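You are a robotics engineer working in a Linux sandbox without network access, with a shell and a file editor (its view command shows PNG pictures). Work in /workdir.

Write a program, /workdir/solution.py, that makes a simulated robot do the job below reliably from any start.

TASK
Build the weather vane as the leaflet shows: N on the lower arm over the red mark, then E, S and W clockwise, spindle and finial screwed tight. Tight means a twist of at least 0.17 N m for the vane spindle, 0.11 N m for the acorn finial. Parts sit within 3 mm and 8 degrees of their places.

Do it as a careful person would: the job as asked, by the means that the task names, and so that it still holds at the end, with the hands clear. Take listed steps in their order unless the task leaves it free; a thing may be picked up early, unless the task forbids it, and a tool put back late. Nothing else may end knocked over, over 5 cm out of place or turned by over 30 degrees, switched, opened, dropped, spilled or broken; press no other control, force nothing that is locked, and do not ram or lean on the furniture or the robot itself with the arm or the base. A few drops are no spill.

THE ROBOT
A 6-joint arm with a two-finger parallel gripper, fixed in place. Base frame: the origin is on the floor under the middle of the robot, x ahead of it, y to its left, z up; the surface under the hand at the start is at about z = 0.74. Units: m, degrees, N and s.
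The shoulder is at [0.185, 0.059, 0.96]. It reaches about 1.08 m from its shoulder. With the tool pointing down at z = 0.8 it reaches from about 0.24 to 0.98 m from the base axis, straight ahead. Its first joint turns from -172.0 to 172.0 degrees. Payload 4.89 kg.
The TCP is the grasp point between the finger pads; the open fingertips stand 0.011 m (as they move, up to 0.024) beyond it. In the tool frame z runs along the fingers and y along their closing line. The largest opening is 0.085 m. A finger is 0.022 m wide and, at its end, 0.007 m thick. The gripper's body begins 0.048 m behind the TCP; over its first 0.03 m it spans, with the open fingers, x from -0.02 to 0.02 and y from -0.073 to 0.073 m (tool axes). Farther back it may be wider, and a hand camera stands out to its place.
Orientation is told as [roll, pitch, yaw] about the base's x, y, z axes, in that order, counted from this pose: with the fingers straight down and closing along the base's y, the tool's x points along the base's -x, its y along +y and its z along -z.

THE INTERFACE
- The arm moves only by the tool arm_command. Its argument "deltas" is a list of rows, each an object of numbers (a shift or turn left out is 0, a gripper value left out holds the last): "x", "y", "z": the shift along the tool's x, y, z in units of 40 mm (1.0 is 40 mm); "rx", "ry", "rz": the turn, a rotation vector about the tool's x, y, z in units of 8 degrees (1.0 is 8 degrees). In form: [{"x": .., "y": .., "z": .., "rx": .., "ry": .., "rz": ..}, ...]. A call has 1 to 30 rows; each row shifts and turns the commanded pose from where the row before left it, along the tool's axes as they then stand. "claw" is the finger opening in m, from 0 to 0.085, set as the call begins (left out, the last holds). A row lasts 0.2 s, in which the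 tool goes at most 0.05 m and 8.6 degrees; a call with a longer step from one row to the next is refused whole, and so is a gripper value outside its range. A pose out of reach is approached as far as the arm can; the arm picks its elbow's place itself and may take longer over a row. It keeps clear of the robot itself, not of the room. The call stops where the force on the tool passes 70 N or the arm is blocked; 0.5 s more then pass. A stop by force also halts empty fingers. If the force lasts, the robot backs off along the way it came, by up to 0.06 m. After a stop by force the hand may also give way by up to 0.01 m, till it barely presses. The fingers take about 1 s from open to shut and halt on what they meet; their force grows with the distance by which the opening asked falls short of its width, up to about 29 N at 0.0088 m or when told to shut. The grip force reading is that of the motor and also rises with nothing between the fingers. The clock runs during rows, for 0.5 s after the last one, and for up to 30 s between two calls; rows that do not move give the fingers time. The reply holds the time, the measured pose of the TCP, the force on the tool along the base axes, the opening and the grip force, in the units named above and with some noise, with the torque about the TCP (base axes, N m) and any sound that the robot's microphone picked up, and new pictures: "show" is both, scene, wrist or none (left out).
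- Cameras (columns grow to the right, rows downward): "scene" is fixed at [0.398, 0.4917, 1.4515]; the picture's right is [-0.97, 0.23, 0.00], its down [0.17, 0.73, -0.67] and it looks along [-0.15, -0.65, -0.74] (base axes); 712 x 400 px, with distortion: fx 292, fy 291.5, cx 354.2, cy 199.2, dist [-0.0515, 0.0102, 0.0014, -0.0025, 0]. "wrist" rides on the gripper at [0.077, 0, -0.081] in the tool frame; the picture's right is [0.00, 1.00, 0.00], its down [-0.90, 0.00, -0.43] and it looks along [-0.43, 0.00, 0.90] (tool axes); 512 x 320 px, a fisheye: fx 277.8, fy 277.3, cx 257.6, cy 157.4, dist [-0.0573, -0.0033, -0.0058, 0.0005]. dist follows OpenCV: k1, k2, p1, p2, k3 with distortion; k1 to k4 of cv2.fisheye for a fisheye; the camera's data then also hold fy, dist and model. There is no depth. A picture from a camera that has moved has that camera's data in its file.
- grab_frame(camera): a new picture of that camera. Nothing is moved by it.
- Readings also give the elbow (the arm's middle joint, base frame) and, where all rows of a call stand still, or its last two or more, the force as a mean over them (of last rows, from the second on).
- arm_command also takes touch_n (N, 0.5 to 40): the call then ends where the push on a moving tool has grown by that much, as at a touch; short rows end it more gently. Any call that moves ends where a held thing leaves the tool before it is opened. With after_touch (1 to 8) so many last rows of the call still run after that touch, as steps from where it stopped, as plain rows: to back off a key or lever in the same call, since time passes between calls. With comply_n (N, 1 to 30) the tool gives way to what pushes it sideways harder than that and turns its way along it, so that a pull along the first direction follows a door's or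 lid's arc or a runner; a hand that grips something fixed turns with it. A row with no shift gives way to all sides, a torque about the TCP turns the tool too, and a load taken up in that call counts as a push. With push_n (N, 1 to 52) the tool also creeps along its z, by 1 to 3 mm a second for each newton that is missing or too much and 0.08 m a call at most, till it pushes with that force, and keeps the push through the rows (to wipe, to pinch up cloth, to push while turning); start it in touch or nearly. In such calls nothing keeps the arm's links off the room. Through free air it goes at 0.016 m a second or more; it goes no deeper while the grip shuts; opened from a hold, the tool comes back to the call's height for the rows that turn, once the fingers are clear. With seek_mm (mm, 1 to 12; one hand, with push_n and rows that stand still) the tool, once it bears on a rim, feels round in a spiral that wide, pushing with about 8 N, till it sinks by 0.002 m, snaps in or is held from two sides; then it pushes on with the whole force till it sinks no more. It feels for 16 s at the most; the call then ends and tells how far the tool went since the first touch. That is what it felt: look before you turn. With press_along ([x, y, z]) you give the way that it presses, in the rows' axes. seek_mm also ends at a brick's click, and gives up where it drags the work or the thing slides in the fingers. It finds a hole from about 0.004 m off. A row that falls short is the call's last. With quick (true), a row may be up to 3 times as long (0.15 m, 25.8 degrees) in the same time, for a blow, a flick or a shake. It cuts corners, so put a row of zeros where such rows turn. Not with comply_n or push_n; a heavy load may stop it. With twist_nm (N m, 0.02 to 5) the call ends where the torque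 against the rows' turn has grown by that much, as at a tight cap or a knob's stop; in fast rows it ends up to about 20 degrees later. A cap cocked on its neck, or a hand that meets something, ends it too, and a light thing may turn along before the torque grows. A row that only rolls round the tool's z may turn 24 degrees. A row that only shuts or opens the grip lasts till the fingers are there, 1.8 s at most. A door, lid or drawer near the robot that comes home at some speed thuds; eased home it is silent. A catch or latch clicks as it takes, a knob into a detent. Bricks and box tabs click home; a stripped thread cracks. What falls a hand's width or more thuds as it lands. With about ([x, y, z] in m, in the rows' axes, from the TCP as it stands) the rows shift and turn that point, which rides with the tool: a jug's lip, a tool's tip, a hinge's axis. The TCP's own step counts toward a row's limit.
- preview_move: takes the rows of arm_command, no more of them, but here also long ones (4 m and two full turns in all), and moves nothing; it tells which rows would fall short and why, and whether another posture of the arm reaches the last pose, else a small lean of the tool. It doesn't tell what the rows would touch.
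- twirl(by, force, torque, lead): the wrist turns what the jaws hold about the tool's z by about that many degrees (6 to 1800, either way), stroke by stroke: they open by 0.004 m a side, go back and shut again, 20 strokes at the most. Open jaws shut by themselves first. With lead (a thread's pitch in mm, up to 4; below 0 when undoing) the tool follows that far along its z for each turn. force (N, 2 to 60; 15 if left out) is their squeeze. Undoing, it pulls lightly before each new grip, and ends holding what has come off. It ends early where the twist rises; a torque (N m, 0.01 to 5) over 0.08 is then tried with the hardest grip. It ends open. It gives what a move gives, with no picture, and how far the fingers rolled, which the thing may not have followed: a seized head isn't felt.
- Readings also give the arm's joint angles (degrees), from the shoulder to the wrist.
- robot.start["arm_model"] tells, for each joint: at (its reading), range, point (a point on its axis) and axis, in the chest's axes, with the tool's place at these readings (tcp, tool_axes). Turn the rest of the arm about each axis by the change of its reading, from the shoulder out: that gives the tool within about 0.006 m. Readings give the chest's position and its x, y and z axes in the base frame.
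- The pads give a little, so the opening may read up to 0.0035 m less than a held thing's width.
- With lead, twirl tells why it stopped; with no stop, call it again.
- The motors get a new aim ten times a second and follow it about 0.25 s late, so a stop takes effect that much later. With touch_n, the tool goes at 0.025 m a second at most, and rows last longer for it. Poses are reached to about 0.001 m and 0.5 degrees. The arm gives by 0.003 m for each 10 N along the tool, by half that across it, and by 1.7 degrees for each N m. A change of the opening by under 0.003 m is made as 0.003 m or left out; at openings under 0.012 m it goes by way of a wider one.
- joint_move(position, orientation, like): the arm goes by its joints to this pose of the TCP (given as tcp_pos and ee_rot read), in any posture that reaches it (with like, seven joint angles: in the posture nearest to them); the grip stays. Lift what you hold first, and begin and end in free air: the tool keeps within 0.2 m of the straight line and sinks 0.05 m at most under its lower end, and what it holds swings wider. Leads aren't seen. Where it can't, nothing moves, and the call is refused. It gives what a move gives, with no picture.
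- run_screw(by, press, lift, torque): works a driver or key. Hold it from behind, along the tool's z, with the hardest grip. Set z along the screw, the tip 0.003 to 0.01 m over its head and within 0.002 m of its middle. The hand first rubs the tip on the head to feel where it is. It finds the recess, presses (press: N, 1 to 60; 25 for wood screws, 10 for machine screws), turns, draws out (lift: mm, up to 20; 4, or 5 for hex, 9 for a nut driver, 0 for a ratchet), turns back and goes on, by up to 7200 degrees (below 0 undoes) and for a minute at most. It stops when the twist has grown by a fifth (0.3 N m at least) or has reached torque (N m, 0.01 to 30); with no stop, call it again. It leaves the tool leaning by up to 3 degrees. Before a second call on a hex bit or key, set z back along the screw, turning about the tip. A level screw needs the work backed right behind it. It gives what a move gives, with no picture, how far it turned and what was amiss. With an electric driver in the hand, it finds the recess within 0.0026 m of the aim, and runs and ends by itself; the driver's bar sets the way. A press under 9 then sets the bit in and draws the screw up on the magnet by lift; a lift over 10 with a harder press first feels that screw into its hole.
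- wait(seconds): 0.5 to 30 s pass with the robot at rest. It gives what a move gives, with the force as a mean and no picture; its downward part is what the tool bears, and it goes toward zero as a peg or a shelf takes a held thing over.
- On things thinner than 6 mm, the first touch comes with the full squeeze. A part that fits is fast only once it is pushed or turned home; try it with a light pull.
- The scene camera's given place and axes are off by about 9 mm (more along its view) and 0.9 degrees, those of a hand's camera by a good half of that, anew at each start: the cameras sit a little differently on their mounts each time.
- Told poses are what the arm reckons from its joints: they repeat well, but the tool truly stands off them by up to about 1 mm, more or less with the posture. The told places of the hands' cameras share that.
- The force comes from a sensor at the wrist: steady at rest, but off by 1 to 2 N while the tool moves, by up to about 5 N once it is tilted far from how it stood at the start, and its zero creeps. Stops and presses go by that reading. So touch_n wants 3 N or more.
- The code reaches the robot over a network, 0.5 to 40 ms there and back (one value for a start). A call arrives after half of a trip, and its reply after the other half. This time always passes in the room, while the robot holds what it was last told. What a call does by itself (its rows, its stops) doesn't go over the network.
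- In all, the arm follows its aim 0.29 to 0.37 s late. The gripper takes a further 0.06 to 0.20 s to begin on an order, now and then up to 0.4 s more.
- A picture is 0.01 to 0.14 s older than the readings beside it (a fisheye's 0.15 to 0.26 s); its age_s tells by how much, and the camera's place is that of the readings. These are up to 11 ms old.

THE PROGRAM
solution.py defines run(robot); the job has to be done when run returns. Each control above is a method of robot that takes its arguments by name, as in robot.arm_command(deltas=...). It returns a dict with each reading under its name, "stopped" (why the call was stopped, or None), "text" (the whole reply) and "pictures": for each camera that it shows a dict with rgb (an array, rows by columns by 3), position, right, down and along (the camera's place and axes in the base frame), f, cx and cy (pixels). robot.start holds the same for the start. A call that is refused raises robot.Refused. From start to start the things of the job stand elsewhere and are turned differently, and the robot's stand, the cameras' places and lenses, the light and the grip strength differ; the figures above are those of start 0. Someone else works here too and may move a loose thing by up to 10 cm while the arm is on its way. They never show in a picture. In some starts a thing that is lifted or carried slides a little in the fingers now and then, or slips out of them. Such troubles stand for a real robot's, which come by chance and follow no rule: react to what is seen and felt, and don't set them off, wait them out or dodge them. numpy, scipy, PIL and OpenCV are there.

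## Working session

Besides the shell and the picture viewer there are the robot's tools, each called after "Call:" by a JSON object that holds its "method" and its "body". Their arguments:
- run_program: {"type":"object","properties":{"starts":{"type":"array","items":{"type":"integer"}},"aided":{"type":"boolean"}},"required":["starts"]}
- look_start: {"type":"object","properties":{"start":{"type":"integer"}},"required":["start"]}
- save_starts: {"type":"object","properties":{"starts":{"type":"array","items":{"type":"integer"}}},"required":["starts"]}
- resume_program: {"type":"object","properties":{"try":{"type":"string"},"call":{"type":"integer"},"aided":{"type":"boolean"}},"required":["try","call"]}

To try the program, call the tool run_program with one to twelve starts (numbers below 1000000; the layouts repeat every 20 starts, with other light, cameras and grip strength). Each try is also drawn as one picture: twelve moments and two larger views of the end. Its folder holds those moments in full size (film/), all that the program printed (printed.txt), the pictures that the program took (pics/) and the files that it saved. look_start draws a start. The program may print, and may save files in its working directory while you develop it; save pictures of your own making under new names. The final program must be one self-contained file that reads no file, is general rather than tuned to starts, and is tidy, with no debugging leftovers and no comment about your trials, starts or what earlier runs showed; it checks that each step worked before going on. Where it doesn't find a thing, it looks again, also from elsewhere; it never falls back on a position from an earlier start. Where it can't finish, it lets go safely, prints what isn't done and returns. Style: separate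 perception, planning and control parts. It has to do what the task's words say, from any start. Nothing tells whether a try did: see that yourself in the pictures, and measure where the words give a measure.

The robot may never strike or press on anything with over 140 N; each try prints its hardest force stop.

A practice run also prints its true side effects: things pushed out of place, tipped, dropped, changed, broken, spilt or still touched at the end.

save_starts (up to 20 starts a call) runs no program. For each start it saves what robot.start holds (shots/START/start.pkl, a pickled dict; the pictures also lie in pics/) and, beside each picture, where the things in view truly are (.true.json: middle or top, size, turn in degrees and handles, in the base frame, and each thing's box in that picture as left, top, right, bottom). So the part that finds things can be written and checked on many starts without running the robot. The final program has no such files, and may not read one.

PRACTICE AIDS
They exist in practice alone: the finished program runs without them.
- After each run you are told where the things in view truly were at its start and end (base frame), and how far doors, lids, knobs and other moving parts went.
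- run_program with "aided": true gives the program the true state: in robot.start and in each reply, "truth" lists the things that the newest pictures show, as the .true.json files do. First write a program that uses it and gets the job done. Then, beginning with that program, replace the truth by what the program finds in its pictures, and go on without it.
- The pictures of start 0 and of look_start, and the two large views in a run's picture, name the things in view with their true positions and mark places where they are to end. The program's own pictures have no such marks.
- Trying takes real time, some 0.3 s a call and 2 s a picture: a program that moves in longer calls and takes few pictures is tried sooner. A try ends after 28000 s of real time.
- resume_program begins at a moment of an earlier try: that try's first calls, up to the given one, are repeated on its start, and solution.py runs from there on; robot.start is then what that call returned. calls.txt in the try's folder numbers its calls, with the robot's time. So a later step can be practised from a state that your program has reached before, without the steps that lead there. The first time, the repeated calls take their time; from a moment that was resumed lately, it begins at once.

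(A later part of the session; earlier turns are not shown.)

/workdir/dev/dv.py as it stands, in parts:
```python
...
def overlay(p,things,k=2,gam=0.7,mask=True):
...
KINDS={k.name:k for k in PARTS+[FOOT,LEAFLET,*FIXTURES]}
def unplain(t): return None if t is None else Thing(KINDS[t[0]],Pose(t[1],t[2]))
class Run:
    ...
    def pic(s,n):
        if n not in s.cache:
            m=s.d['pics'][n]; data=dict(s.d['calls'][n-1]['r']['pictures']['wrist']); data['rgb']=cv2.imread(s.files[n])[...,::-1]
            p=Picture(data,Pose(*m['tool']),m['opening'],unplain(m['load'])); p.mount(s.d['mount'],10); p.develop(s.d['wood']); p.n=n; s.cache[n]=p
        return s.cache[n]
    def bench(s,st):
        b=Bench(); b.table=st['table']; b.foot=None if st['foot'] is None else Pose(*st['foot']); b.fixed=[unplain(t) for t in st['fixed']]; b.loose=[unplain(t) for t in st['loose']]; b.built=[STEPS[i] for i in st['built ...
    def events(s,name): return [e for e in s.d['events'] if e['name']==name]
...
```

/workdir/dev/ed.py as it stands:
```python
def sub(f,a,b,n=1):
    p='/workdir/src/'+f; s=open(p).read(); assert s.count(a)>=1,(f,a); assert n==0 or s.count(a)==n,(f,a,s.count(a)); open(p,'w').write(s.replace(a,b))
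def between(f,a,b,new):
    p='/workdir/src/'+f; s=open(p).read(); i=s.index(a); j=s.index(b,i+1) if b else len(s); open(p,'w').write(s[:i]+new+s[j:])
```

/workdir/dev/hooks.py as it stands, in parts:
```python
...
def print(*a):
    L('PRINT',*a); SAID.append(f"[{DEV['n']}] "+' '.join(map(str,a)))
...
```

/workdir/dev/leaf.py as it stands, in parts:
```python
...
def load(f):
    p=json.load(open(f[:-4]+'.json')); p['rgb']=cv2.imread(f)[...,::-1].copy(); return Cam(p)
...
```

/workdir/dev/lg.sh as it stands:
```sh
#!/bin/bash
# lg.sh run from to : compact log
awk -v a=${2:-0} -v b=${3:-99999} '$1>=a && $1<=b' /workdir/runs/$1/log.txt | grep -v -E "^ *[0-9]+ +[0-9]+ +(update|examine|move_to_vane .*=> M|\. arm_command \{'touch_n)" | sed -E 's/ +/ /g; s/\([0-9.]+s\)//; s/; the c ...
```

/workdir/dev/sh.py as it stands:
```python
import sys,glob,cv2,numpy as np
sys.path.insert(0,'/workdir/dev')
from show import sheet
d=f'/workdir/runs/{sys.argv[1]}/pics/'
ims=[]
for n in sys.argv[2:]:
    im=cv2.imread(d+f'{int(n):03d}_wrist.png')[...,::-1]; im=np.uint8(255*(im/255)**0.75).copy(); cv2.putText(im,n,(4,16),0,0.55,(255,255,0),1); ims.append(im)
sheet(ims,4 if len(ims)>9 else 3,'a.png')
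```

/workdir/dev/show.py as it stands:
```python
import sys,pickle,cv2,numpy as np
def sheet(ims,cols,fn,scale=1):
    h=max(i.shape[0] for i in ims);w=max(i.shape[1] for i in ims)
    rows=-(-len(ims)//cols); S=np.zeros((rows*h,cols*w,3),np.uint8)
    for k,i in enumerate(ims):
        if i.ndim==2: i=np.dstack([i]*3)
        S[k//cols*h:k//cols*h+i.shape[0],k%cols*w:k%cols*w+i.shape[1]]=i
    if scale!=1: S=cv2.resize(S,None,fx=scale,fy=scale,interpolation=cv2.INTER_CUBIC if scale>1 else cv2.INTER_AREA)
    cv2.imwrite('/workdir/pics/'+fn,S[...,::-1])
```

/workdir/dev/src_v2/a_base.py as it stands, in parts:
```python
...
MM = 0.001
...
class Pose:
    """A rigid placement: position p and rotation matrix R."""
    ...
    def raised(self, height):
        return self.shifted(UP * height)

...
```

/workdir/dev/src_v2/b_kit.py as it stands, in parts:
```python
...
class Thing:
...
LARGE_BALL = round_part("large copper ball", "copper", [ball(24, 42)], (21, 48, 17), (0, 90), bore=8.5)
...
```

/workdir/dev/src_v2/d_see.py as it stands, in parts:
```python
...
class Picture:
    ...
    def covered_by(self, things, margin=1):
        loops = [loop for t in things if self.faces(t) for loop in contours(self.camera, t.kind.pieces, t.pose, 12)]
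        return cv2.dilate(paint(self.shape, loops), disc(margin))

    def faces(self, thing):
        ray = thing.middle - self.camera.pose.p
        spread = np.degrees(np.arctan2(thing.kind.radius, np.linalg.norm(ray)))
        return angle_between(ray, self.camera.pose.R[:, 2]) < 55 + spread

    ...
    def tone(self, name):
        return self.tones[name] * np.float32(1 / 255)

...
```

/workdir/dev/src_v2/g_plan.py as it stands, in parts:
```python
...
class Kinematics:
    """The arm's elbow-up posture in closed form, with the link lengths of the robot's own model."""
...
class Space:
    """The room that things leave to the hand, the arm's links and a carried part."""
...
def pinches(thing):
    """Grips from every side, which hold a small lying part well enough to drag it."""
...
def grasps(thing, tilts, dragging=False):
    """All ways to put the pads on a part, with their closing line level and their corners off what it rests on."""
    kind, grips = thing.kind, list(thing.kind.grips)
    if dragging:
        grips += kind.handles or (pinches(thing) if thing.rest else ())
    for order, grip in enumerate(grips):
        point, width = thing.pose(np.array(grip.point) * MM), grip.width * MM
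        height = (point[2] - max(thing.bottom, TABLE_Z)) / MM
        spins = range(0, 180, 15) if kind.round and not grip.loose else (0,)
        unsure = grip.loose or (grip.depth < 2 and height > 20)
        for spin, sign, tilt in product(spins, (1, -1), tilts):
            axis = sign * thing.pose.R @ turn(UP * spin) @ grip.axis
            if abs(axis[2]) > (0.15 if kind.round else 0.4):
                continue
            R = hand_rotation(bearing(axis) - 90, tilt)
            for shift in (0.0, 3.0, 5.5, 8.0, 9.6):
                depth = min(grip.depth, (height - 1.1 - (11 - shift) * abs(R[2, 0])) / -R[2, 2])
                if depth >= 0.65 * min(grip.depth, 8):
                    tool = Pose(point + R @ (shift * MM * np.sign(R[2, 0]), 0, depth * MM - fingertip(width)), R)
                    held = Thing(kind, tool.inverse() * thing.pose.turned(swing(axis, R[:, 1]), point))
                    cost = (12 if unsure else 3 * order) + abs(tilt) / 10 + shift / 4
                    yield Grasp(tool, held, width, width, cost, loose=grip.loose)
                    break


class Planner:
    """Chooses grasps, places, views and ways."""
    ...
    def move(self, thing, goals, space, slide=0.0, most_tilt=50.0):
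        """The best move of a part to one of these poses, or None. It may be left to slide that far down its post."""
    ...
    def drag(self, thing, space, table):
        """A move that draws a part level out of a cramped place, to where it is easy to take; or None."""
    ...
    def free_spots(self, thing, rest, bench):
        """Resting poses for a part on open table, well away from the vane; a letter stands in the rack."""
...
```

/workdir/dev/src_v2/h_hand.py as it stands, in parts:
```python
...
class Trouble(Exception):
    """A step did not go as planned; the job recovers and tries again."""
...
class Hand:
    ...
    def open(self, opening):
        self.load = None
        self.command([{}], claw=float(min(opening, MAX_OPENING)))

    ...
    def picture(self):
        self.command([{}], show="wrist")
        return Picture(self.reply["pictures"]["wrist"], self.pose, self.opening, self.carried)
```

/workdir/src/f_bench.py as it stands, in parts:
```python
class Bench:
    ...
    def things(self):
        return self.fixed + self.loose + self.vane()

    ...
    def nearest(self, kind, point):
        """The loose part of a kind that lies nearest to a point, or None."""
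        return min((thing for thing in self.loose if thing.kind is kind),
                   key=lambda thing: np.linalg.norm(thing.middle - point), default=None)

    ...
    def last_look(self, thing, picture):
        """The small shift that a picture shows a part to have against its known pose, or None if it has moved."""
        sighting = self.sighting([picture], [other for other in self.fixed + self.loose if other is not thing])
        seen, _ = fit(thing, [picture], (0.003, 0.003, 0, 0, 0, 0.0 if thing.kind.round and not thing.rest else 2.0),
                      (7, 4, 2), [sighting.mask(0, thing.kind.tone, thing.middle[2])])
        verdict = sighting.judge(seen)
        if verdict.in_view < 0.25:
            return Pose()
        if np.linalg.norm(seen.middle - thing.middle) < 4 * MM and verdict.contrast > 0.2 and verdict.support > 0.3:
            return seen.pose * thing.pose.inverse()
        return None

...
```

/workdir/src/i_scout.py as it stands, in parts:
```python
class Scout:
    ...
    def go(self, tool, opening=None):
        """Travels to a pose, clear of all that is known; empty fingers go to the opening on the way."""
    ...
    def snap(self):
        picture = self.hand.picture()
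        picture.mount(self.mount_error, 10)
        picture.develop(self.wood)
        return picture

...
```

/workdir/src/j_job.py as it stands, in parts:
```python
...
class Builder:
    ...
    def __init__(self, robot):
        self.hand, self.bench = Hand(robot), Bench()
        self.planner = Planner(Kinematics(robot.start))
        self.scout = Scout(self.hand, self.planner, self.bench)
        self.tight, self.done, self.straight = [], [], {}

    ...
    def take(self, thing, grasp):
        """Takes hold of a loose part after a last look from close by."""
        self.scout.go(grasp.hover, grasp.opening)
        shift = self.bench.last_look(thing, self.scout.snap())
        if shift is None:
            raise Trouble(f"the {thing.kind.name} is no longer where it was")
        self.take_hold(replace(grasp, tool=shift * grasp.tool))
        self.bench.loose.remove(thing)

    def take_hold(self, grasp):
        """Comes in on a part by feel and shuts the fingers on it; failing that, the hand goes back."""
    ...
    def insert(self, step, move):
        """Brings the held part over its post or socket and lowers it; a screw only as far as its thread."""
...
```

```bash
cd /workdir; cat src/b_kit*; dev/lg.sh 041_start137 470 660 | grep -E "PRINT|pick|drag|found" | cut -c1-200 | head -40
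```

```text
# ======================================================================================================================
# The kit: every part is a set of convex pieces, with its origin at the bottom of its hole or tenon and z up as built
# ======================================================================================================================

def lathe(*profile, sides=24):
    """Solid of revolution through (radius, height) pairs."""
    return np.vstack([[heading(a) * r + UP * z for a in np.arange(sides) * 360 / sides] for r, z in profile]) * MM


def block(xs, ys, zs):
    return np.array(list(product(xs, ys, zs)), float) * MM


def plate(outline, thickness):
    """Upright plate with an outline in x and z."""
    return np.array([(x, y, z) for x, z in outline for y in (-thickness / 2, thickness / 2)], float) * MM


def ball(radius, height):
    heights = radius * np.sin(np.linspace(-1, 1, 11) * np.arcsin(height / 2 / radius))
    return lathe(*[(np.sqrt(radius ** 2 - z ** 2), z + height / 2) for z in heights])


def letter(*strokes):
    """A letter on its bar and tenon; each stroke is a convex outline in x and z."""
    return [block((-6, 6), (-3, 3), (0, 16)), block((-17, 17), (-3, 3), (16, 20))] + [plate(s, 6) for s in strokes]


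def bar(x0, x1, z0, z1):
    return list(product((x0, x1), (z0, z1)))


def slant(x0, z0, x1, z1, half):
    return [(x0 - half, z0), (x0 + half, z0), (x1 - half, z1), (x1 + half, z1)]


def bent(*spine):
    """Strokes, 6 mm wide, along a curved line."""
    spine = np.array(spine, float)
    side = unit(np.gradient(spine, axis=0))[:, ::-1] * (3, -3)
    return [np.vstack([spine[i:i + 2] + side[i:i + 2], spine[i:i + 2] - side[i:i + 2]]) for i in range(len(spine) - 1)]


def skin(piece, spacing):
    """Points that cover the surface of a convex piece about evenly."""
    points = []
    for a, b, c in piece[ConvexHull(piece).simplices]:
        n = int(max(np.linalg.norm(b - a), np.linalg.norm(c - a), np.linalg.norm(c - b)) / spacing * 2) + 1
        u, v = np.triu_indices(n + 1)
        points.append(a + np.outer(u, b - a) / n + np.outer(n - v, c - a) / n)
    points = np.vstack([piece] + points)
    return points[np.unique(np.round(points / spacing), axis=0, return_index=True)[1]]


@dataclass(frozen=True)
class Grip:
    """Where the pads take a part (mm): the point between them, their closing line, the width there, and how far the
    fingertips should reach past that point. In a loose grip the part may turn to a smaller width."""
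    point: tuple
    axis: tuple
    width: float
    depth: float
    loose: bool = False


@dataclass(eq=False)
class Kind:
    """A sort of part. Its rests are the turns about its x axis in which it can lie on the table, its tips those from
    which it falls to a more upright rest. Its handles are grips that only serve to drag it. Its last pieces may be
    polished, and then mirror what is around them. A ball may lie any way up, which only its bore (radius) shows."""
    name: str
    tone: str
    pieces: list
    grips: tuple = ()
    rests: tuple = (0,)
    tips: tuple = ()
    handles: tuple = ()
    round: bool = False
    polished: int = 0
    bore: float = 0.0
    spacing: float = 3 * MM

    @cached_property
    def cloud(self):
        return np.vstack([skin(piece, self.spacing) for piece in self.pieces])

    @cached_property
    def corners(self):
        return np.vstack(self.pieces)

    @cached_property
    def middle(self):
        return (self.corners.min(0) + self.corners.max(0)) / 2

    @cached_property
    def radius(self):
        return float(np.linalg.norm(self.corners - self.middle, axis=1).max())

    def resting(self, rest, place=(0.0, 0.0), yaw=0.0):
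        """The pose in which the part lies on the table with its middle over the place."""
        R = turn(UP * yaw) @ turn(X * rest)
        p = np.array([place[0], place[1], 0.0]) - R @ self.middle
        p[2] = TABLE_Z - (self.corners @ R[2]).min()
        return Pose(p, R)


@dataclass(eq=False)
class Thing:
    kind: Kind
    pose: Pose

    @property
    def middle(self):
        return self.pose(self.kind.middle)

    @property
    def cloud(self):
        return self.pose(self.kind.cloud)

    @property
    def bottom(self):
        return float(self.pose(self.kind.corners)[:, 2].min())

    @property
    def rest(self):
        """The rest of its kind that is nearest to how it lies."""
        return min(self.kind.rests, key=lambda rest: angle_between(turn(X * rest)[2], self.pose.R[2]))


def round_part(name, tone, pieces, grip, rests, tips=(), bore=0.0):
    height, width, depth = grip
    return Kind(name, tone, pieces, (Grip((0, 0, height), Y, width, depth),), rests, tips, round=True, bore=bore)


def letter_part(name, pieces, aside, *edge_grips):
    """A letter is taken by its faces, off-centre if a pad could wedge between its strokes; lying flat, by its edges."""
    grips = Grip((aside, 0, 48), Y, 6, 12), Grip((0, 0, 18), X, 34, 1.8), *edge_grips
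    return Kind(name, "brass", pieces, grips, (0, 90, -90))


PLATE = np.array([heading(quarter + a) * 14 + heading(quarter + 45) * 54 * np.sqrt(2) + UP * z
                  for quarter in (0, 90, 180, 270) for a in range(0, 91, 18) for z in (0, 12)]) * MM
POST = Kind("post", "iron", [lathe((7.8, 12), (7.8, 92)), block((-5.5, 5.5), (-5.5, 5.5), (92, 106)),
                             lathe((4, 106), (4, 125), sides=12)])
FOOT = Kind("foot", "iron", [PLATE, *POST.pieces], spacing=4 * MM)
MARK = Kind("red mark", "copper", [np.array([(x, y, z) for x, y in ((35, -15.5), (35, 15.5), (65, 0))
                                             for z in (12, 12.3)]) * MM])
SKIRT = round_part("iron skirt", "iron", [lathe((26, 0), (26, 6), (21, 10), (13, 15)), lathe((13, 15), (12.5, 22))],
                   (3.5, 52, 2.3), (0, 180, 130), (45,))
LARGE_BALL = round_part("large copper ball", "copper", [ball(24, 42)], (21, 48, 17), (0, 90), bore=8.5)
COLLAR = round_part("wide brass collar", "brass", [lathe((12, 0), (14.5, 4), (14.5, 11), (12, 15))],
                    (7.5, 29, 6), (0, 90))
ARM = Kind("compass arm", "iron", [block((-94, 94), (-11, 11), (0, 8)), block((94, 116), (-8.5, 8.5), (0, 20)),
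                                   block((-116, -94), (-8.5, 8.5), (0, 20))],
           (Grip((0, 0, 4), Y, 22, 2.8), Grip((0, 5, 4), UP, 8, 2)), (0, 90, 180), (50, 140),
           tuple(grip for end in (-1, 1) for grip in (
               Grip((75 * end, 0, 4), Y, 22, 2.8), Grip((75 * end, 5, 4), UP, 8, 2),
               Grip((105 * end, 0, 19.5), X, 22, 1.5))))
WASHER = round_part("iron washer", "iron", [lathe((15.6, 0), (15.6, 8))], (4, 31, 2.8), (0,))
SPINDLE = Kind("spindle", "iron", [lathe((12, 0), (12, 30)), lathe((4, 30), (4, 98), sides=12),
                                   lathe((3, 98), (3, 107), sides=12)],
               (Grip((0, 0, 51), Y, 8, 11), Grip((0, 0, 20), Y, 24, 7)), (0, 90), round=True, polished=2)
NORTH = letter_part("letter N", letter(bar(-17, -11, 20, 63), bar(11, 17, 20, 63), slant(13.3, 20, -13.3, 63, 3.7)),
                    4, Grip((0, 0, 40), X, 34, 1.8))
EAST = letter_part("letter E", letter(bar(-17, -11, 20, 63), bar(-11, 17, 20, 26), bar(-11, 11.5, 38.5, 44.5),
                                      bar(-11, 17, 57, 63)), 0, Grip((-2.75, 0, 41.5), X, 28.5, 1.8))
SOUTH = letter_part("letter S", letter(*bent((12, 55), (7, 59), (0, 60), (-7, 59), (-12, 55.5), (-13, 50), (-10, 45),
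                                             (10, 38), (13, 33), (12, 27), (7, 23.5), (0, 23), (-7, 24), (-12, 28))),
                    0, Grip((-0.5, 0, 54.5), X, 30, 1.8))
WEST = letter_part("letter W", letter(slant(-10.5, 20, -21.3, 63, 3.2), slant(-10.5, 20, 0, 54, 3.2),
                                      slant(10.5, 20, 0, 54, 3.2), slant(10.5, 20, 21.3, 63, 3.2)),
                   0, Grip((0, 0, 45), X, 44, 1.8))
SMALL_BALL = round_part("small copper ball", "copper", [ball(16, 28)], (14, 32, 11), (0, 90), bore=4.5)
RING = round_part("small brass ring", "brass", [lathe((8, 0), (10, 2.5), (10, 5.5), (8, 8))], (4, 20, 2.8), (0,))
ARROW = Kind("vane arrow", "iron",
             [lathe((10, 0), (10, 26)), lathe((3, -100), (3, 108), sides=10) @ turn(Y * 90).T + UP * 13 * MM,
              plate([(107, 1.5), (107, 24.5), (150, 13)], 4),
              plate([(-90, 15), (-50, 15), (-50, 20), (-60, 27), (-80, 27), (-90, 20)], 4),
              plate(bar(-80, -60, 27, 42), 4), plate([(-84, 42), (-54, 42), (-40, 50), (-40, 56), (-107, 56)], 4)],
             (Grip((0, 0, 16), Y, 20, 10), Grip((0, 0, 23), X, 20, 3), Grip((-24, 0, 13), UP, 6, 7),
              Grip((24, 0, 13), UP, 6, 7)), (0, 90, -90),
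             handles=(Grip((55, 0, 13), UP, 6, 3), Grip((90, 0, 13), UP, 6, 3), Grip((-66, 0, 33), UP, 46, 1.5)))
FINIAL = round_part("acorn finial", "brass",
                    [lathe((8, 0), (9, 1.5), (9, 4), (7, 10)),
                     lathe((7, 10), (10, 13), (11.6, 16.5), (12, 20), (11, 24), (8.5, 28.5), (5.5, 32.5)),
                     lathe((5.5, 32.5), (0.7, 41))], (19.5, 24, 7), (0, 83, 115))
LETTERS = (NORTH, SOUTH, EAST, WEST)
RACK = Kind("letter rack", "pale", [block((-140, 140), (-30, 30), (0, 24))], spacing=4 * MM)
RACK_SLOTS = [Pose((x * MM, 0, 9 * MM)) for x in (-105, -35, 35, 105)]
FIXTURES = (RACK,
            Kind("peg block", "pale", [block((-50, 50), (-30, 30), (0, 12)), lathe((4, 12), (4, 32), sides=8)]),
            Kind("cradle", "pale", [block((54, 66), (-50, 50), (0, 12)), block((-66, -54), (-50, 50), (0, 12)),
                                    block((-54, 54), (-12, 12), (0, 4))]))
LEAFLET = Kind("leaflet", "white", [np.array([(x, y + s * 0.47, 15 + s * 0.883) for x in (-210, 210)
                                              for y in (0, 8) for s in (0, 300)]) * MM], spacing=10 * MM)

# The gripper in the tool frame, as boxes (low corner, high corner).
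EYE = Pose((0.077, 0.0, -0.081), np.array([(0, 1, 0), (-0.9026, 0, -0.4305), (-0.4305, 0, 0.9026)]).T)
MAX_OPENING = 0.085


def fingertip(opening):
    """How far the fingertips stand beyond the TCP."""
    return float(np.interp(opening / MM, (0, 12, 25, 40, 55, 70, 85), (23.8, 24.4, 24, 22.4, 19.6, 15.9, 10.5))) * MM


@lru_cache(maxsize=256)
def finger_boxes(opening):
    inner, tip = opening / 2 / MM, fingertip(opening) / MM
    right = np.array([((-11, inner, tip - 8), (11, inner + 7.5, tip)),
                      ((-11, inner, tip - 38), (11, inner + 13, tip - 8)),
                      ((-14, inner + 2, tip - 52), (14, inner + 30, tip - 39)),
                      ((-19, inner + 8, -60), (19, inner * 0.6 + 48, tip - 50))]) * MM
    left = right * (1, -1, 1)
    return np.sort(np.vstack([right, left]), axis=1)


@lru_cache(maxsize=256)
def hand_boxes(opening):
    span, knuckles = 67 + 7 * opening / MAX_OPENING, 78 + 20 * opening / MAX_OPENING
    body = [((-20, -span, -knuckles), (20, span, -48)), ((-20, -44, -107), (20, 44, -78)),
            ((-39, -39, -160), (39, 39, -107)), ((-46, -46, -300), (46, 46, -160))]
    fittings = [((62, -17, -125), (107, 17, -79)), ((39, -8, -137), (70, 8, -108)), ((-61, -22, -129), (-32, 22, -83))]
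    return np.vstack([finger_boxes(opening), np.array(body + fittings) * MM])


@dataclass(frozen=True)
class Step:
    """One part of the leaflet (mm over the table): the height of its seat, the height at which it meets its post or
    socket, where it stands and how it is turned against the red mark, and for a screw the twist that is tight."""
    kind: Kind
    seat: float
    entry: float
    place: tuple = (0, 0)
    yaw: float = 0.0
    tight: float = 0.0

    def thing(self, foot):
        return Thing(self.kind, foot * upright(np.array([*self.place, self.seat]) * MM, self.yaw))

    def goals(self, foot):
        """All poses of the part that look the same."""
        pose = self.thing(foot).pose
        spacing = 15 if self.kind.round else 180 if self.kind is ARM else 360
        return [pose.turned(UP * spin) for spin in range(0, 360, spacing)]


STEPS = (Step(SKIRT, 12, 125), Step(LARGE_BALL, 34, 125), Step(COLLAR, 76, 125),
         Step(ARM, 92, 125), Step(ARM, 100, 125, yaw=90), Step(WASHER, 108, 125), Step(SPINDLE, 116, 125, tight=0.17),
         Step(NORTH, 97, 112, (105, 0)), Step(SOUTH, 97, 112, (-105, 0)),
         Step(EAST, 105, 120, (0, -105), 90), Step(WEST, 105, 120, (0, 105), 90),
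         Step(SMALL_BALL, 146, 223), Step(RING, 174, 223), Step(ARROW, 182, 223), Step(RING, 208, 223),
         Step(FINIAL, 216, 223, tight=0.11))


@dataclass(frozen=True)
class Play:
    """A kind of part that can turn on the vane, and the turn that is left alone. To set it straight, the fingertips
    close to the opening about one of the spots (mm)."""
    kind: Kind
    allowed: float
    spots: tuple
    opening: float


ARM_PLAY = Play(ARM, 0.7, ((-105, 0, 10), (105, 0, 10)), 16)
STRAIGHTEN_AFTER = {SPINDLE: [ARM_PLAY], WEST: [ARM_PLAY],
                    FINIAL: [replace(ARM_PLAY, allowed=1.1), Play(ARROW, 3.0, ((58, 0, 5), (80, 0, 5)), 8)]}
 478 1235 found letter N@[409, -547, 17]y111l91<err[1.4, -0.1, -0.3] y-90 l90>
 478 1235 drag letter N@[409, -547, 17]y111l91<err[1.4, -0.1, -0.3] y-90 l90> M(G(P[409.5, -563.5, 765.2]y-89.7l180 w6/24 c0.5) -> P[449.2, -515.6, 757.7]y110.9l91 s0)
 493 1268 found letter N@[451, -549, 16]y111l91<err[1.8, -0.5, -1.3] y-90 l90>
 493 1268 drag letter N@[451, -549, 16]y111l91<err[1.8, -0.5, -1.3] y-90 l90> M(G(P[451.0, -565.0, 765.2]y-89.2l180 w6/24 c0.5) -> P[410.4, -517.0, 757.7]y111.3l91 s0)
 504 1292 PRINT The letter N: no way to take it was found.
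 517 1318 found letter N@[411, -550, 17]y111l91<err[0.8, -0.7, 0.5] y-90 l90>
 517 1318 drag letter N@[411, -550, 17]y111l91<err[0.8, -0.7, 0.5] y-90 l90> M(G(P[411.1, -566.1, 765.4]y90.9l180 w6/24 c0.3) -> P[375.7, -498.2, 757.7]y111.5l91 s0)
 535 1355 found letter N@[378, -530, 17]y111l91<err[1.7, -0.8, -0.4] y-89 l90>
 535 1355 pick letter N@[378, -530, 17]y111l91<err[1.7, -0.8, -0.4] y-89 l90> G(P[378.0, -555.5, 765.9]y90.8l135 w6/24 c5.3)
 537 1362 PRINT The letter N: the letter N is no longer where it was.
 549 1383 found letter N@[377, -530, 17]y111l91<err[1.3, -0.8, 0.2] y-89 l90>
 549 1383 pick letter N@[377, -530, 17]y111l91<err[1.3, -0.8, 0.2] y-89 l90> G(P[377.8, -559.1, 765.9]y90.9l135 w6/24 c4.5)
 551 1390 PRINT The letter N: the letter N is no longer where it was.
 563 1411 found letter N@[378, -530, 16]y111l91<err[1.8, -0.9, -0.5] y-89 l90>
 563 1411 pick letter N@[378, -530, 16]y111l91<err[1.8, -0.9, -0.5] y-89 l90> G(P[378.2, -555.7, 765.9]y90.9l135 w6/24 c5.3)
 565 1419 PRINT The letter N: the letter N is no longer where it was.
 577 1440 found letter N@[378, -530, 17]y112l91<err[1.7, -0.7, -0.4] y-89 l90>
 577 1440 pick letter N@[378, -530, 17]y112l91<err[1.7, -0.7, -0.4] y-89 l90> G(P[378.1, -555.4, 765.9]y90.9l135 w6/24 c5.3)
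 579 1447 PRINT The letter N: the letter N is no longer where it was.
 591 1468 found letter N@[377, -530, 17]y111l91<err[1.0, -0.8, 0.4] y-89 l90>
 591 1468 pick letter N@[377, -530, 17]y111l91<err[1.0, -0.8, 0.4] y-89 l90> G(P[377.4, -559.0, 765.9]y90.6l135 w6/24 c4.5)
 593 1475 PRINT The letter N: the letter N is no longer where it was.
 605 1496 found letter N@[377, -530, 17]y111l91<err[1.4, -0.6, 0.2] y-89 l90>
 605 1496 pick letter N@[377, -530, 17]y111l91<err[1.4, -0.6, 0.2] y-89 l90> G(P[377.9, -558.9, 765.9]y90.9l135 w6/24 c4.5)
 607 1503 PRINT The letter N: the letter N is no longer where it was.
 619 1524 found letter N@[378, -530, 17]y111l91<err[1.7, -0.8, -0.4] y-89 l90>
 619 1524 pick letter N@[378, -530, 17]y111l91<err[1.7, -0.8, -0.4] y-89 l90> G(P[378.0, -555.5, 765.9]y90.8l135 w6/24 c5.3)
 621 1531 PRINT The letter N: the letter N is no longer where it was.
 633 1552 found letter N@[377, -530, 17]y111l91<err[1.5, -0.8, -0.1] y-89 l90>
 633 1552 pick letter N@[377, -530, 17]y111l91<err[1.5, -0.8, -0.1] y-89 l90> G(P[377.9, -559.5, 765.9]y90.8l135 w6/24 c4.5)
 635 1559 PRINT The letter N: the letter N is no longer where it was.
 647 1580 found letter N@[378, -530, 16]y111l91<err[1.9, -0.8, -0.6] y-89 l90>
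 647 1580 pick letter N@[378, -530, 16]y111l91<err[1.9, -0.8, -0.6] y-89 l90> G(P[378.2, -555.7, 765.9]y90.7l135 w6/24 c5.3)
 649 1588 PRINT The letter N: the letter N is no longer where it was.
 649 1588 PRINT Stopped: the letter N could not be fitted.
 650 1590 PRINT Not done: fit the letter N, fit the letter S, fit the letter E, fit the letter W, fit the small copper ball, fit the small brass ring, fit the vane arrow, fit the small brass
```

```bash
cd /workdir; cp -r src dev/src_v3; python3 - <<'E'
import sys; sys.path.insert(0,'dev')
from ed import *
f='src/f_bench.py'
sub(f,'''        """The small shift that a picture shows a part to have against its known pose, or None if it has moved."""
        sighting = self.sighting([picture], [other for other in self.fixed + self.loose if other is not thing])
''','''        """The small shift that a picture shows a part to have against its known pose, or None if it has moved."""
        sighting = self.sighting([picture], [other for other in self.fixed + self.loose if other is not thing])
        if picture.glares(thing):
            thing = Thing(replace(thing.kind, tone="pale"), thing.pose)
''')
f='src/d_see.py'
sub(f,'''    def faces(self, thing):
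''','''    def glares(self, thing):
        """Whether a bright part mirrors the light so that it shows white."""
        within = self.covered_by([thing], 0) * self.free > 0
        return thing.kind.tone != "iron" and self.tone("white")[within].sum() > 0.3 * within.sum()

    def faces(self, thing):
''')
E
cd dev; export OMP_NUM_THREADS=1; cat > x81.py <<'E'
from dv import *
import sys
for pat in sys.argv[1:]:
  for d in sorted(glob.glob(f'/workdir/runs/{pat}*')):
    if not os.path.exists(d+'/log.pkl'): continue
    name=os.path.basename(d); r=Run(name)
    for e in r.events('last_look'):
        t=e['args'][0]
        if KINDS[t[0]].tone=='iron': continue
        b=r.bench(e['state']); 
        thing=[u for u in b.loose if u.kind.name==t[0] and np.allclose(u.pose.p,t[1])][0]
        p=r.pic(e['args'][1])
        w=p.covered_by([thing],0)*p.free>0
        share=p.tone('white')[w].mean() if w.any() else 0
        if share>0.1 or e['out'] is None if 'out' in e else share>0.1:
            s=b.last_look(thing,p)
            print(name,e['args'][1],t[0],f'{share:.2f}',None if s is None else (s(thing.middle)-thing.middle)*1000, flush=True)
        r.cache.clear()
E
python3 -c "
from dv import *
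r=Run('041_start135'); e=r.events('last_look')[0]; print(e.keys())"; time python3 x81.py 041
```

```text
dict_keys(['name', 'n', 'state', 'args'])
041_start135 413 letter N 0.28 None
041_start135 427 letter N 0.29 None
041_start135 441 letter N 0.37 None
041_start135 455 letter N 0.22 None
041_start135 469 letter N 0.21 None
041_start135 483 letter N 0.26 None
041_start135 497 letter N 0.23 None
041_start135 511 letter N 0.27 None
041_start135 525 letter N 0.29 None
041_start135 539 letter N 0.22 None
041_start135 553 letter N 0.23 None
041_start137 411 letter N 0.33 [-1.46  0.03  0.  ]
041_start137 424 letter N 0.38 None
041_start137 537 letter N 0.48 None
041_start137 551 letter N 0.59 None
041_start137 565 letter N 0.58 None
041_start137 579 letter N 0.53 None
041_start137 593 letter N 0.43 None
041_start137 607 letter N 0.53 None
041_start137 621 letter N 0.55 None
041_start137 635 letter N 0.58 None
041_start137 649 letter N 0.53 None
041_start138 438 letter N 0.77 None
041_start138 452 letter N 0.75 None
041_start138 466 letter N 0.74 None
041_start138 480 letter N 0.75 None
041_start138 494 letter N 0.76 None
041_start138 508 letter N 0.76 None
041_start138 522 letter N 0.75 None
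041_start138 536 letter N 0.76 None
041_start138 550 letter N 0.78 None
041_start138 564 letter N 0.76 None
041_start138 578 letter N 0.78 NoneTraceback (most recent call last):
  File "<stdin>", line 4, in <module>
  File "/workdir/dev/ed.py", line 2, in sub
    p='/workdir/src/'+f; s=open(p).read(); assert s.count(a)>=1,(f,a); assert n==0 or s.count(a)==n,(f,a,s.count(a)); open(p,'w').write(s.replace(a,b))
                           ~~~~^^^
FileNotFoundError: [Errno 2] No such file or directory: '/workdir/src/src/f_bench.py'

real	0m5.077s
user	0m5.010s
sys	0m0.127s
```

```bash
cd /workdir/dev; export OMP_NUM_THREADS=1; python3 sh.py 041_start139 121 123 127 129 131 133; python3 - <<'E'
from dv import *
r=Run('041_start139'); e=r.events('set_aside')[0]; b=r.bench(e['state'])
for t in b.things(): print(t.kind.name,(t.middle*1000).round(),round(t.pose.yaw),round(t.pose.lean))
E
```

```text
leaflet [ 647. -609.  872.] -139 0
letter rack [ 599. -133.  752.] 65 0
cradle [ 741. -245.  746.] -117 0
peg block [ 360. -643.  756.] -135 0
compass arm [ 838. -219.  750.] 46 0
compass arm [491. -76. 750.] -131 0
vane arrow [ 279. -712.  768.] 137 0
iron washer [ 191. -523.  744.] 4 0
small copper ball [ 151. -456.  754.] 0 0
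spindle [ 123. -530.  793.] 0 0
acorn finial [ 297. -589.  752.] 163 83
wide brass collar [ 420. -538.  748.] -1 0
small brass ring [ 374. -736.  744.] 0 0
small brass ring [ 220. -744.  744.] 0 0
letter W [ 583. -164.  780.] -115 0
letter N [ 613. -101.  780.] -115 0
letter E [643. -38. 780.] -115 0
letter S [ 554. -228.  780.] -114 0
large copper ball [ 620. -222.  764.] -6 36
foot [ 347. -337.  802.] 136 0
iron skirt [ 347. -337.  763.] 136 0[ WARN:0@0.008] global loadsave.cpp:275 findDecoder imread_('/workdir/runs/041_start139/pics/121_wrist.png'): can't open/read file: check file path/integrity
Traceback (most recent call last):
  File "/workdir/dev/sh.py", line 7, in <module>
    im=cv2.imread(d+f'{int(n):03d}_wrist.png')[...,::-1]; im=np.uint8(255*(im/255)**0.75).copy(); cv2.putText(im,n,(4,16),0,0.55,(255,255,0),1); ims.append(im)
       ~~~~~~~~~~~~~~~~~~~~~~~~~~~~~~~~~~~~~~~^^^^^^^^^^
TypeError: 'NoneType' object is not subscriptable
```

```bash
cd /workdir; python3 - <<'E'
import sys; sys.path.insert(0,'dev')
from ed import *
f='f_bench.py'
sub(f,'''        sighting = self.sighting([picture], [other for other in self.fixed + self.loose if other is not thing])
''','''        sighting = self.sighting([picture], [other for other in self.fixed + self.loose if other is not thing])
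        if picture.glares(thing):
            thing = Thing(replace(thing.kind, tone="pale"), thing.pose)
''')
f='d_see.py'
sub(f,'''    def faces(self, thing):
''','''    def glares(self, thing):
        """Whether a bright part mirrors the light, so that it shows white rather than in its own tone."""
        within = self.covered_by([thing], 0) * self.free > 0
        return thing.kind.tone != "iron" and self.tone("white")[within].sum() > 0.12 * within.sum()

    def faces(self, thing):
''')
E
cd dev; export OMP_NUM_THREADS=1; sed -i 's/share>0.1 or.*else share>0.1:/share>0.06:/' x81.py;  time python3 x81.py 041 03 02 | awk 'NR%1==0' | head -90; cat sh.py
```

```text
041_start135 413 letter N 0.28 [0.24 0.57 0.  ]
041_start135 427 letter N 0.29 [0.07 0.72 0.  ]
041_start135 441 letter N 0.37 [0.4 1.  0. ]
041_start135 455 letter N 0.22 [0.41 0.77 0.  ]
041_start135 469 letter N 0.21 [-0.06  0.99  0.  ]
041_start135 483 letter N 0.26 [0.46 0.84 0.  ]
041_start135 497 letter N 0.23 [0.08 0.86 0.  ]
041_start135 511 letter N 0.27 [0.39 0.94 0.  ]
041_start135 525 letter N 0.29 [0.07 0.61 0.  ]
041_start135 539 letter N 0.22 [0.16 0.83 0.  ]
041_start135 553 letter N 0.23 [0.02 0.79 0.  ]
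041_start137 411 letter N 0.33 [ 0.18  0.1  -0.  ]
041_start137 424 letter N 0.38 [-0.14  0.34 -0.  ]
041_start137 537 letter N 0.48 [-0.49 -2.31 -0.  ]
041_start137 551 letter N 0.59 [-0.01 -1.95 -0.  ]
041_start137 565 letter N 0.58 [-0.59 -2.09 -0.  ]
041_start137 579 letter N 0.53 [-0.52 -2.36 -0.  ]
041_start137 593 letter N 0.43 [ 0.21 -2.85 -0.  ]
041_start137 607 letter N 0.53 [-0.15 -2.81 -0.  ]
041_start137 621 letter N 0.55 [-0.42 -2.37 -0.  ]
041_start137 635 letter N 0.58 [ 0.09 -1.89 -0.  ]
041_start137 649 letter N 0.53 [-0.74 -1.51 -0.  ]
041_start138 438 letter N 0.77 [0.15 0.06 0.  ]
041_start138 452 letter N 0.75 [-0.11  0.29  0.  ]
041_start138 466 letter N 0.74 [-0.31  0.11  0.  ]
041_start138 480 letter N 0.75 [0.07 0.08 0.  ]
041_start138 494 letter N 0.76 [ 0.09 -0.15  0.  ]
041_start138 508 letter N 0.76 [-0.25  0.16  0.  ]
041_start138 522 letter N 0.75 [-0.17  0.12  0.  ]
041_start138 536 letter N 0.76 [-0.36  0.21  0.  ]
041_start138 550 letter N 0.78 [ 0.13 -0.09  0.  ]
041_start138 564 letter N 0.76 [0.2  0.01 0.  ]
041_start138 578 letter N 0.78 [-0.16  0.17  0.  ]
032_start75 568 letter N 0.09 [0.3  0.14 0.  ]
032_start83 660 acorn finial 0.06 [-0.53 -0.45  0.  ]
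import sys,glob,cv2,numpy as np
sys.path.insert(0,'/workdir/dev')
from show import sheet
d=f'/workdir/runs/{sys.argv[1]}/pics/'
ims=[]
for n in sys.argv[2:]:
    im=cv2.imread(d+f'{int(n):03d}_wrist.png')[...,::-1]; im=np.uint8(255*(im/255)**0.75).copy(); cv2.putText(im,n,(4,16),0,0.55,(255,255,0),1); ims.append(im)
sheet(ims,4 if len(ims)>9 else 3,'a.png')
real	0m36.955s
user	0m35.529s
sys	0m0.643s
```

```bash
cd /workdir; python3 - <<'E'
import sys; sys.path.insert(0,'dev')
from ed import *
f='j_job.py'
sub(f,'''        """Takes hold of a loose part after a last look from close by."""
        self.scout.go(grasp.hover, grasp.opening)
        shift = self.bench.last_look(thing, self.scout.snap())
        if shift is None:
            raise Trouble(f"the {thing.kind.name} is no longer where it was")
        self.take_hold(replace(grasp, tool=shift * grasp.tool))
''','''        """Takes hold of a loose part after a last look; by feel alone if that look has been proved wrong before."""
        self.scout.go(grasp.hover, grasp.opening)
        shift = self.bench.last_look(thing, self.scout.snap())
        if not shift and all(np.linalg.norm(thing.middle - place) > 4 * MM for place in self.denied):
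            self.denied.append(thing.middle)
            raise Trouble(f"the {thing.kind.name} is no longer where it was")
        self.take_hold(replace(grasp, tool=(shift or Pose()) * grasp.tool))
''')
sub(f,"self.tight, self.done, self.straight = [], [], {}","self.tight, self.done, self.straight, self.denied = [], [], {}, []")
E
cat src/a_base.py | sed -n 1,111p | grep -n -A28 "^class Pose"; cd dev; export OMP_NUM_THREADS=1; cat > x82.py <<'E'
from dv import *
import sys
n=0
for pat in sys.argv[1:]:
  for d in sorted(glob.glob(f'/workdir/runs/{pat}*')):
    if not os.path.exists(d+'/log.pkl'): continue
    name=os.path.basename(d); r=Run(name); ev=r.d['events']
    for i,e in enumerate(ev[:-1]):
        if e['name']!='update' or len(e['args'])<3 or len(e['args'][2])!=1: continue
        t=unplain(e['args'][2][0])
        if t.kind.tone=='iron' or t.kind.round or t.pose.lean<30: continue
        b=r.bench(ev[i+1]['state']); t2=b.nearest(t.kind,t.middle)
        if not t2: print(name,e['n'],'gone'); continue
        out=[]
        for k in e['args'][0]:
            p=r.pic(k); w=p.covered_by([t2],0)*p.free>0
            if w.any(): out.append((p.tone('brass')[w].mean(),p.tone('white')[w].mean()))
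        n+=1
        if out and min(o[0] for o in out)<0.65: print(name,e['n'],t.kind.name,np.round(out,2).tolist(),flush=True)
        r.cache.clear()
print(n)
E
time python3 x82.py 04 03 | tail -30
```

```text
61:class Pose:
62-    """A rigid placement: position p and rotation matrix R."""
63-
64-    def __init__(self, p=(0.0, 0.0, 0.0), R=None):
65-        self.p = np.array(p, float)
66-        self.R = np.eye(3) if R is None else R
67-
68-    def __mul__(self, other):
69-        return Pose(self.p + self.R @ other.p, self.R @ other.R)
70-
71-    def __call__(self, points):
72-        return np.asarray(points) @ self.R.T + self.p
73-
74-    def inverse(self):
75-        return Pose(-self.R.T @ self.p, self.R.T)
76-
77-    def shifted(self, shift):
78-        return Pose(self.p + shift, self.R)
79-
80-    def raised(self, height):
81-        return self.shifted(UP * height)
82-
83-    def turned(self, rotvec, about=None):
84-        about = self.p if about is None else about
85-        R = turn(rotvec)
86-        return Pose(about + R @ (self.p - about), R @ self.R)
87-
88-    def gap(self, other):
89-        """Distance and angle to another pose."""
041_start136 485 letter W [[0.7699999809265137, 0.0], [0.18000000715255737, 0.0]]
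041_start137 391 letter N [[0.4399999976158142, 0.0], [0.6499999761581421, 0.0]]
041_start137 395 gone
041_start137 409 letter N [[0.8899999856948853, 0.0], [0.8500000238418579, 0.0], [0.10000000149011612, 0.0], [0.05999999865889549, 0.0]]
041_start137 422 letter N [[0.47999998927116394, 0.0], [0.8500000238418579, 0.0]]
034_start75 74 letter S [[0.6100000143051147, 0.0], [0.4399999976158142, 0.0]]
034_start75 86 letter S [[0.6000000238418579, 0.009999999776482582], [0.46000000834465027, 0.0]]
034_start75 98 letter S [[0.5899999737739563, 0.0], [0.4699999988079071, 0.0]]
034_start75 110 letter S [[0.5799999833106995, 0.0], [0.44999998807907104, 0.0]]
034_start75 122 letter S [[0.6100000143051147, 0.009999999776482582], [0.4699999988079071, 0.0]]
034_start75 134 letter S [[0.5799999833106995, 0.009999999776482582], [0.44999998807907104, 0.0]]
034_start75 146 letter S [[0.6100000143051147, 0.0], [0.44999998807907104, 0.0]]
034_start75 158 letter S [[0.5899999737739563, 0.0], [0.47999998927116394, 0.0]]
034_start75 170 letter S [[0.6000000238418579, 0.0], [0.47999998927116394, 0.0]]
034_start75 182 letter S [[0.6200000047683716, 0.009999999776482582], [0.46000000834465027, 0.0]]
034_start75 194 letter S [[0.6000000238418579, 0.0], [0.49000000953674316, 0.0]]
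66
real	0m6.954s
user	0m6.811s
sys	0m0.196s
```

```bash
cd /workdir/dev; export OMP_NUM_THREADS=1; cat > x83.py <<'E'
from dv import *
r=Run('041_start139'); e=r.events('set_aside')[0]; b=r.bench(e['state'])
ns=[n for n in sorted(r.d['pics']) if 120<n<136]
sheet([overlay(r.pic(n),b.things(),k=1,mask=False) for n in ns[:6]],3,'a.png')
E
python3 x83.py
```

```text
(no output)
```

View /workdir/pics/a.png

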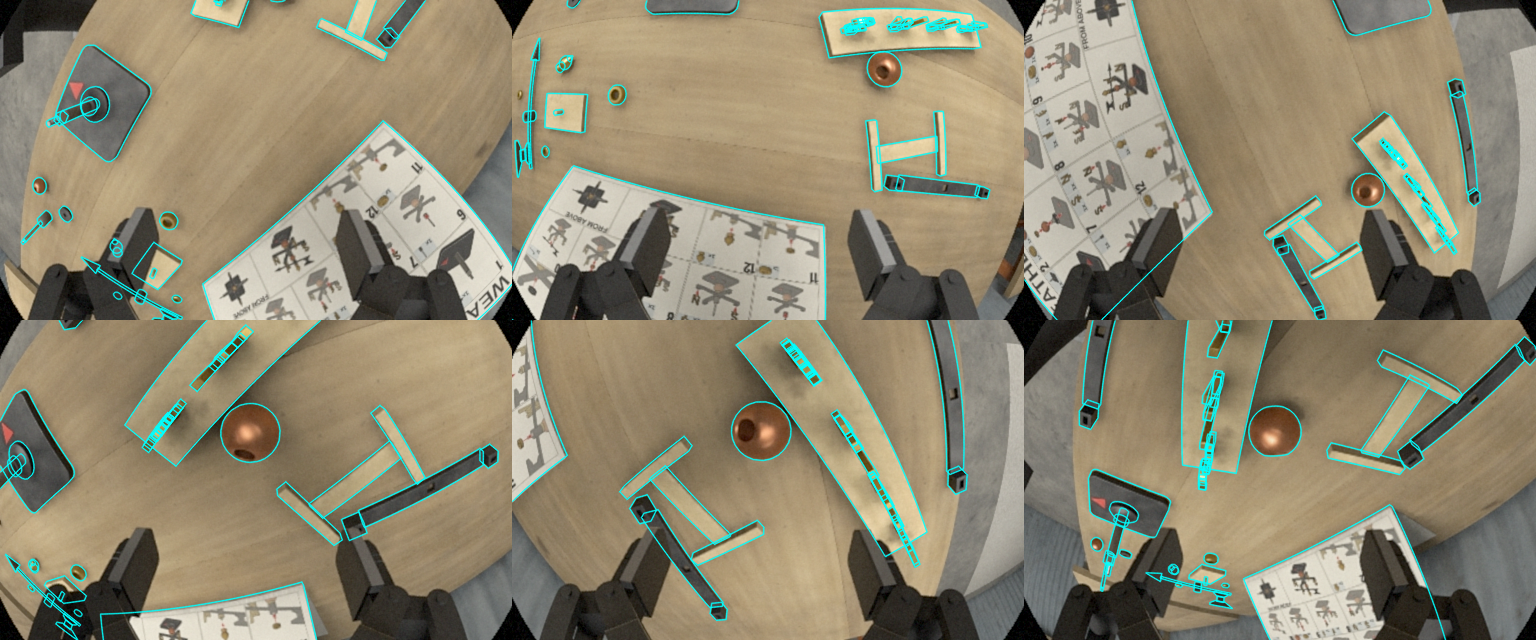

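```bash
cd /workdir; python3 - <<'E'
import sys; sys.path.insert(0,'dev')
from ed import *
sub('g_plan.py',"(pinches(thing) if thing.rest else ())","(pinches(thing) if thing.pose.lean > 8 else ())")
E
cd dev; export OMP_NUM_THREADS=1; cat > x84.py <<'E'
from dv import *
r=Run('041_start139'); e=r.events('set_aside')[0]; b=r.bench(e['state'])
st=pickle.load(open('/workdir/shots/0/start.pkl','rb'))
print(r.d.keys())
arm=Kinematics(r.d.get('start',st)); pl=Planner(arm); sp=Space(arm,b.things())
t=b.nearest(LARGE_BALL,b.foot.p)
t0=time.time(); m=pl.drag(t,sp,b.table); print(m and (m.grasp.tool.p,m.grasp.tool.R,m.grasp.width,m.goal.p,m.short),time.time()-t0)
if m:
    b.loose.remove(t); t=Thing(t.kind,m.goal.raised(0.005)); b.loose.append(t); sp=Space(arm,b.things())
    m=pl.move(t,pl.free_spots(t,0,b),sp); print(m and (m.grasp.tool.p,m.goal.p))
E
python3 x84.py; ls *.py | tr '\n' ' '
```

```text
dict_keys(['calls', 'events', 'pics', 'mount', 'wood', 'end', 'start'])
(array([ 0.62, -0.22,  0.78]), array([[-0.87,  0.5 ,  0.  ],
       [ 0.5 ,  0.87,  0.  ],
       [ 0.  ,  0.  , -1.  ]]), np.float64(0.047867348208515625), array([ 0.66, -0.21,  0.75]), np.float64(0.0)) 2.1803317070007324
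(array([ 0.66, -0.22,  0.77]), array([ 0.6 , -0.41,  0.74]))
balls.py cal1.py cal2.py clean_v1.py clean_v2.py col1.py col2.py col_lib.py det1.py dv.py ed.py ends.py exp_tight.py exp_twist.py handpics.py hooks.py inject.py kin.py leaf.py leaf2.py meas.py mkresume.py only_survey.py resume.py sh.py show.py sim.py sim2.py sim3.py t.py tw.py tw2.py x1.py x10.py x11.py x12.py x13.py x14.py x15.py x16.py x17.py x18.py x19.py x2.py x20.py x21.py x22.py x23.py x24.py x25.py x26.py x27.py x28.py x29.py x3.py x30.py x31.py x32.py x33.py x34.py x35.py x36.py x37.py x38.py x39.py x4.py x5.py x6.py x60.py x61.py x62.py x63.py x64.py x65.py x66.py x7.py x70.py x71.py x72.py x73.py x74.py x75.py x8.py x80.py x81.py x82.py x83.py x84.py x9.py xlib.py xsk.py 
```

```bash
cd /workdir/dev; cat sim3.py | cut -c1-220; cat inject.py
```

```text
from sim2 import *
from collections import Counter
for a in sys.argv[1:]:
    seed=int(a); s,step,n,i,k=scenario(seed,'near' if seed<100 else 'way'); P=s.planner; sp=s.scout.space().without(n); t=time.time()
    flat=cKDTree(sp.points[:,:2]); lanes=[P.lane(n,heading(a),sp,flat,s.bench.table) for a in range(0,360,15)]; lanes=[l for l in lanes if l]
    G=list(grasps(n,(*P.TILTS,63),True)); A=[g for g in G if P.arm.allows(g.tool)]
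    own=Space(P.arm,[n]); B=[];why=Counter()
    for g in A:
        v=g.varied(.004,0,0)
        if above_table(v.tool,v.width)<.0008: why['table']+=1
        elif own.room(v.tool,v.opening)<.001: why['own']+=1
        elif sp.room(v.tool,v.opening,v.width)<.0008: why[min(sp.things,key=lambda o:Space(P.arm,[o]).room(v.tool,v.opening,v.width)).kind.name]+=1
        else: B.append(v)
    C=list(P.clear_grasps(n,sp,(*P.TILTS,63),True))
    D=[(g,l) for g in C for l in lanes if all(P.arm.allows(t) and sp.room(t,g.width)>.002 for t in (g.tool.shifted(p.p-n.pose.p) for p in l))]
    print(seed,n.kind.name,n.rest,(s.bench.foot.inverse()(n.middle)*1000).round().tolist(),'yaw',round(wrap(n.pose.yaw-s.bench.foot.yaw)),'lanes',len(lanes),'grasps',len(G),'reach',len(A),dict(why),'free',len(B),'exit',l


# ---- development only: my own drops, to practise the recovery ----
INJ=dict(rows=0,left=None,plan=None,step=None,load=None)
_complete=Builder.complete
def _c(self,step):
    INJ['step']=STEPS.index(step); return _complete(self,step)
Builder.complete=_c
_getattr=Rec.__getattr__
def _ga(s,name):
    f=_getattr(s,name)
    if name!='arm_command': return f
    def g(**k):
        if INJ['plan'] is None:
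            rng=np.random.default_rng(int(abs(sum(s.start['tcp_pos']))*1e5)+int(s.start['pictures']['wrist']['rgb'].sum())%1000)
            INJ['plan']={int(i):int(rng.integers(3,12) if rng.random()<0.4 else rng.integers(12,42)) for i in [*rng.choice([7,8,9,10],2,replace=False),*rng.choice([0,0,1,2,3,4,5,6,11,12,13,13,14,15],2,replace=False)]}; L('DROPS',INJ['plan'])
        h=DEV['b'].hand
        if h.load is not None and INJ['step'] in INJ['plan'] and 'push_n' not in k and 'show' not in k and 'about' not in k:
            n=len(k['deltas']); due=INJ['plan'][INJ['step']]
            if n>=due:
                del INJ['plan'][INJ['step']]
                o=f(**{**k,'deltas':k['deltas'][:max(due,1)]})
                L('INJECT DROP',h.load.kind.name,o['tcp_pos'])
                f(deltas=[{}],claw=min(0.085,o['width']+0.014)); return f(deltas=[{}],claw=0.0)
            INJ['plan'][INJ['step']]-=n
        return f(**k)
    return g
Rec.__getattr__=_ga
DEV['most']=16
```

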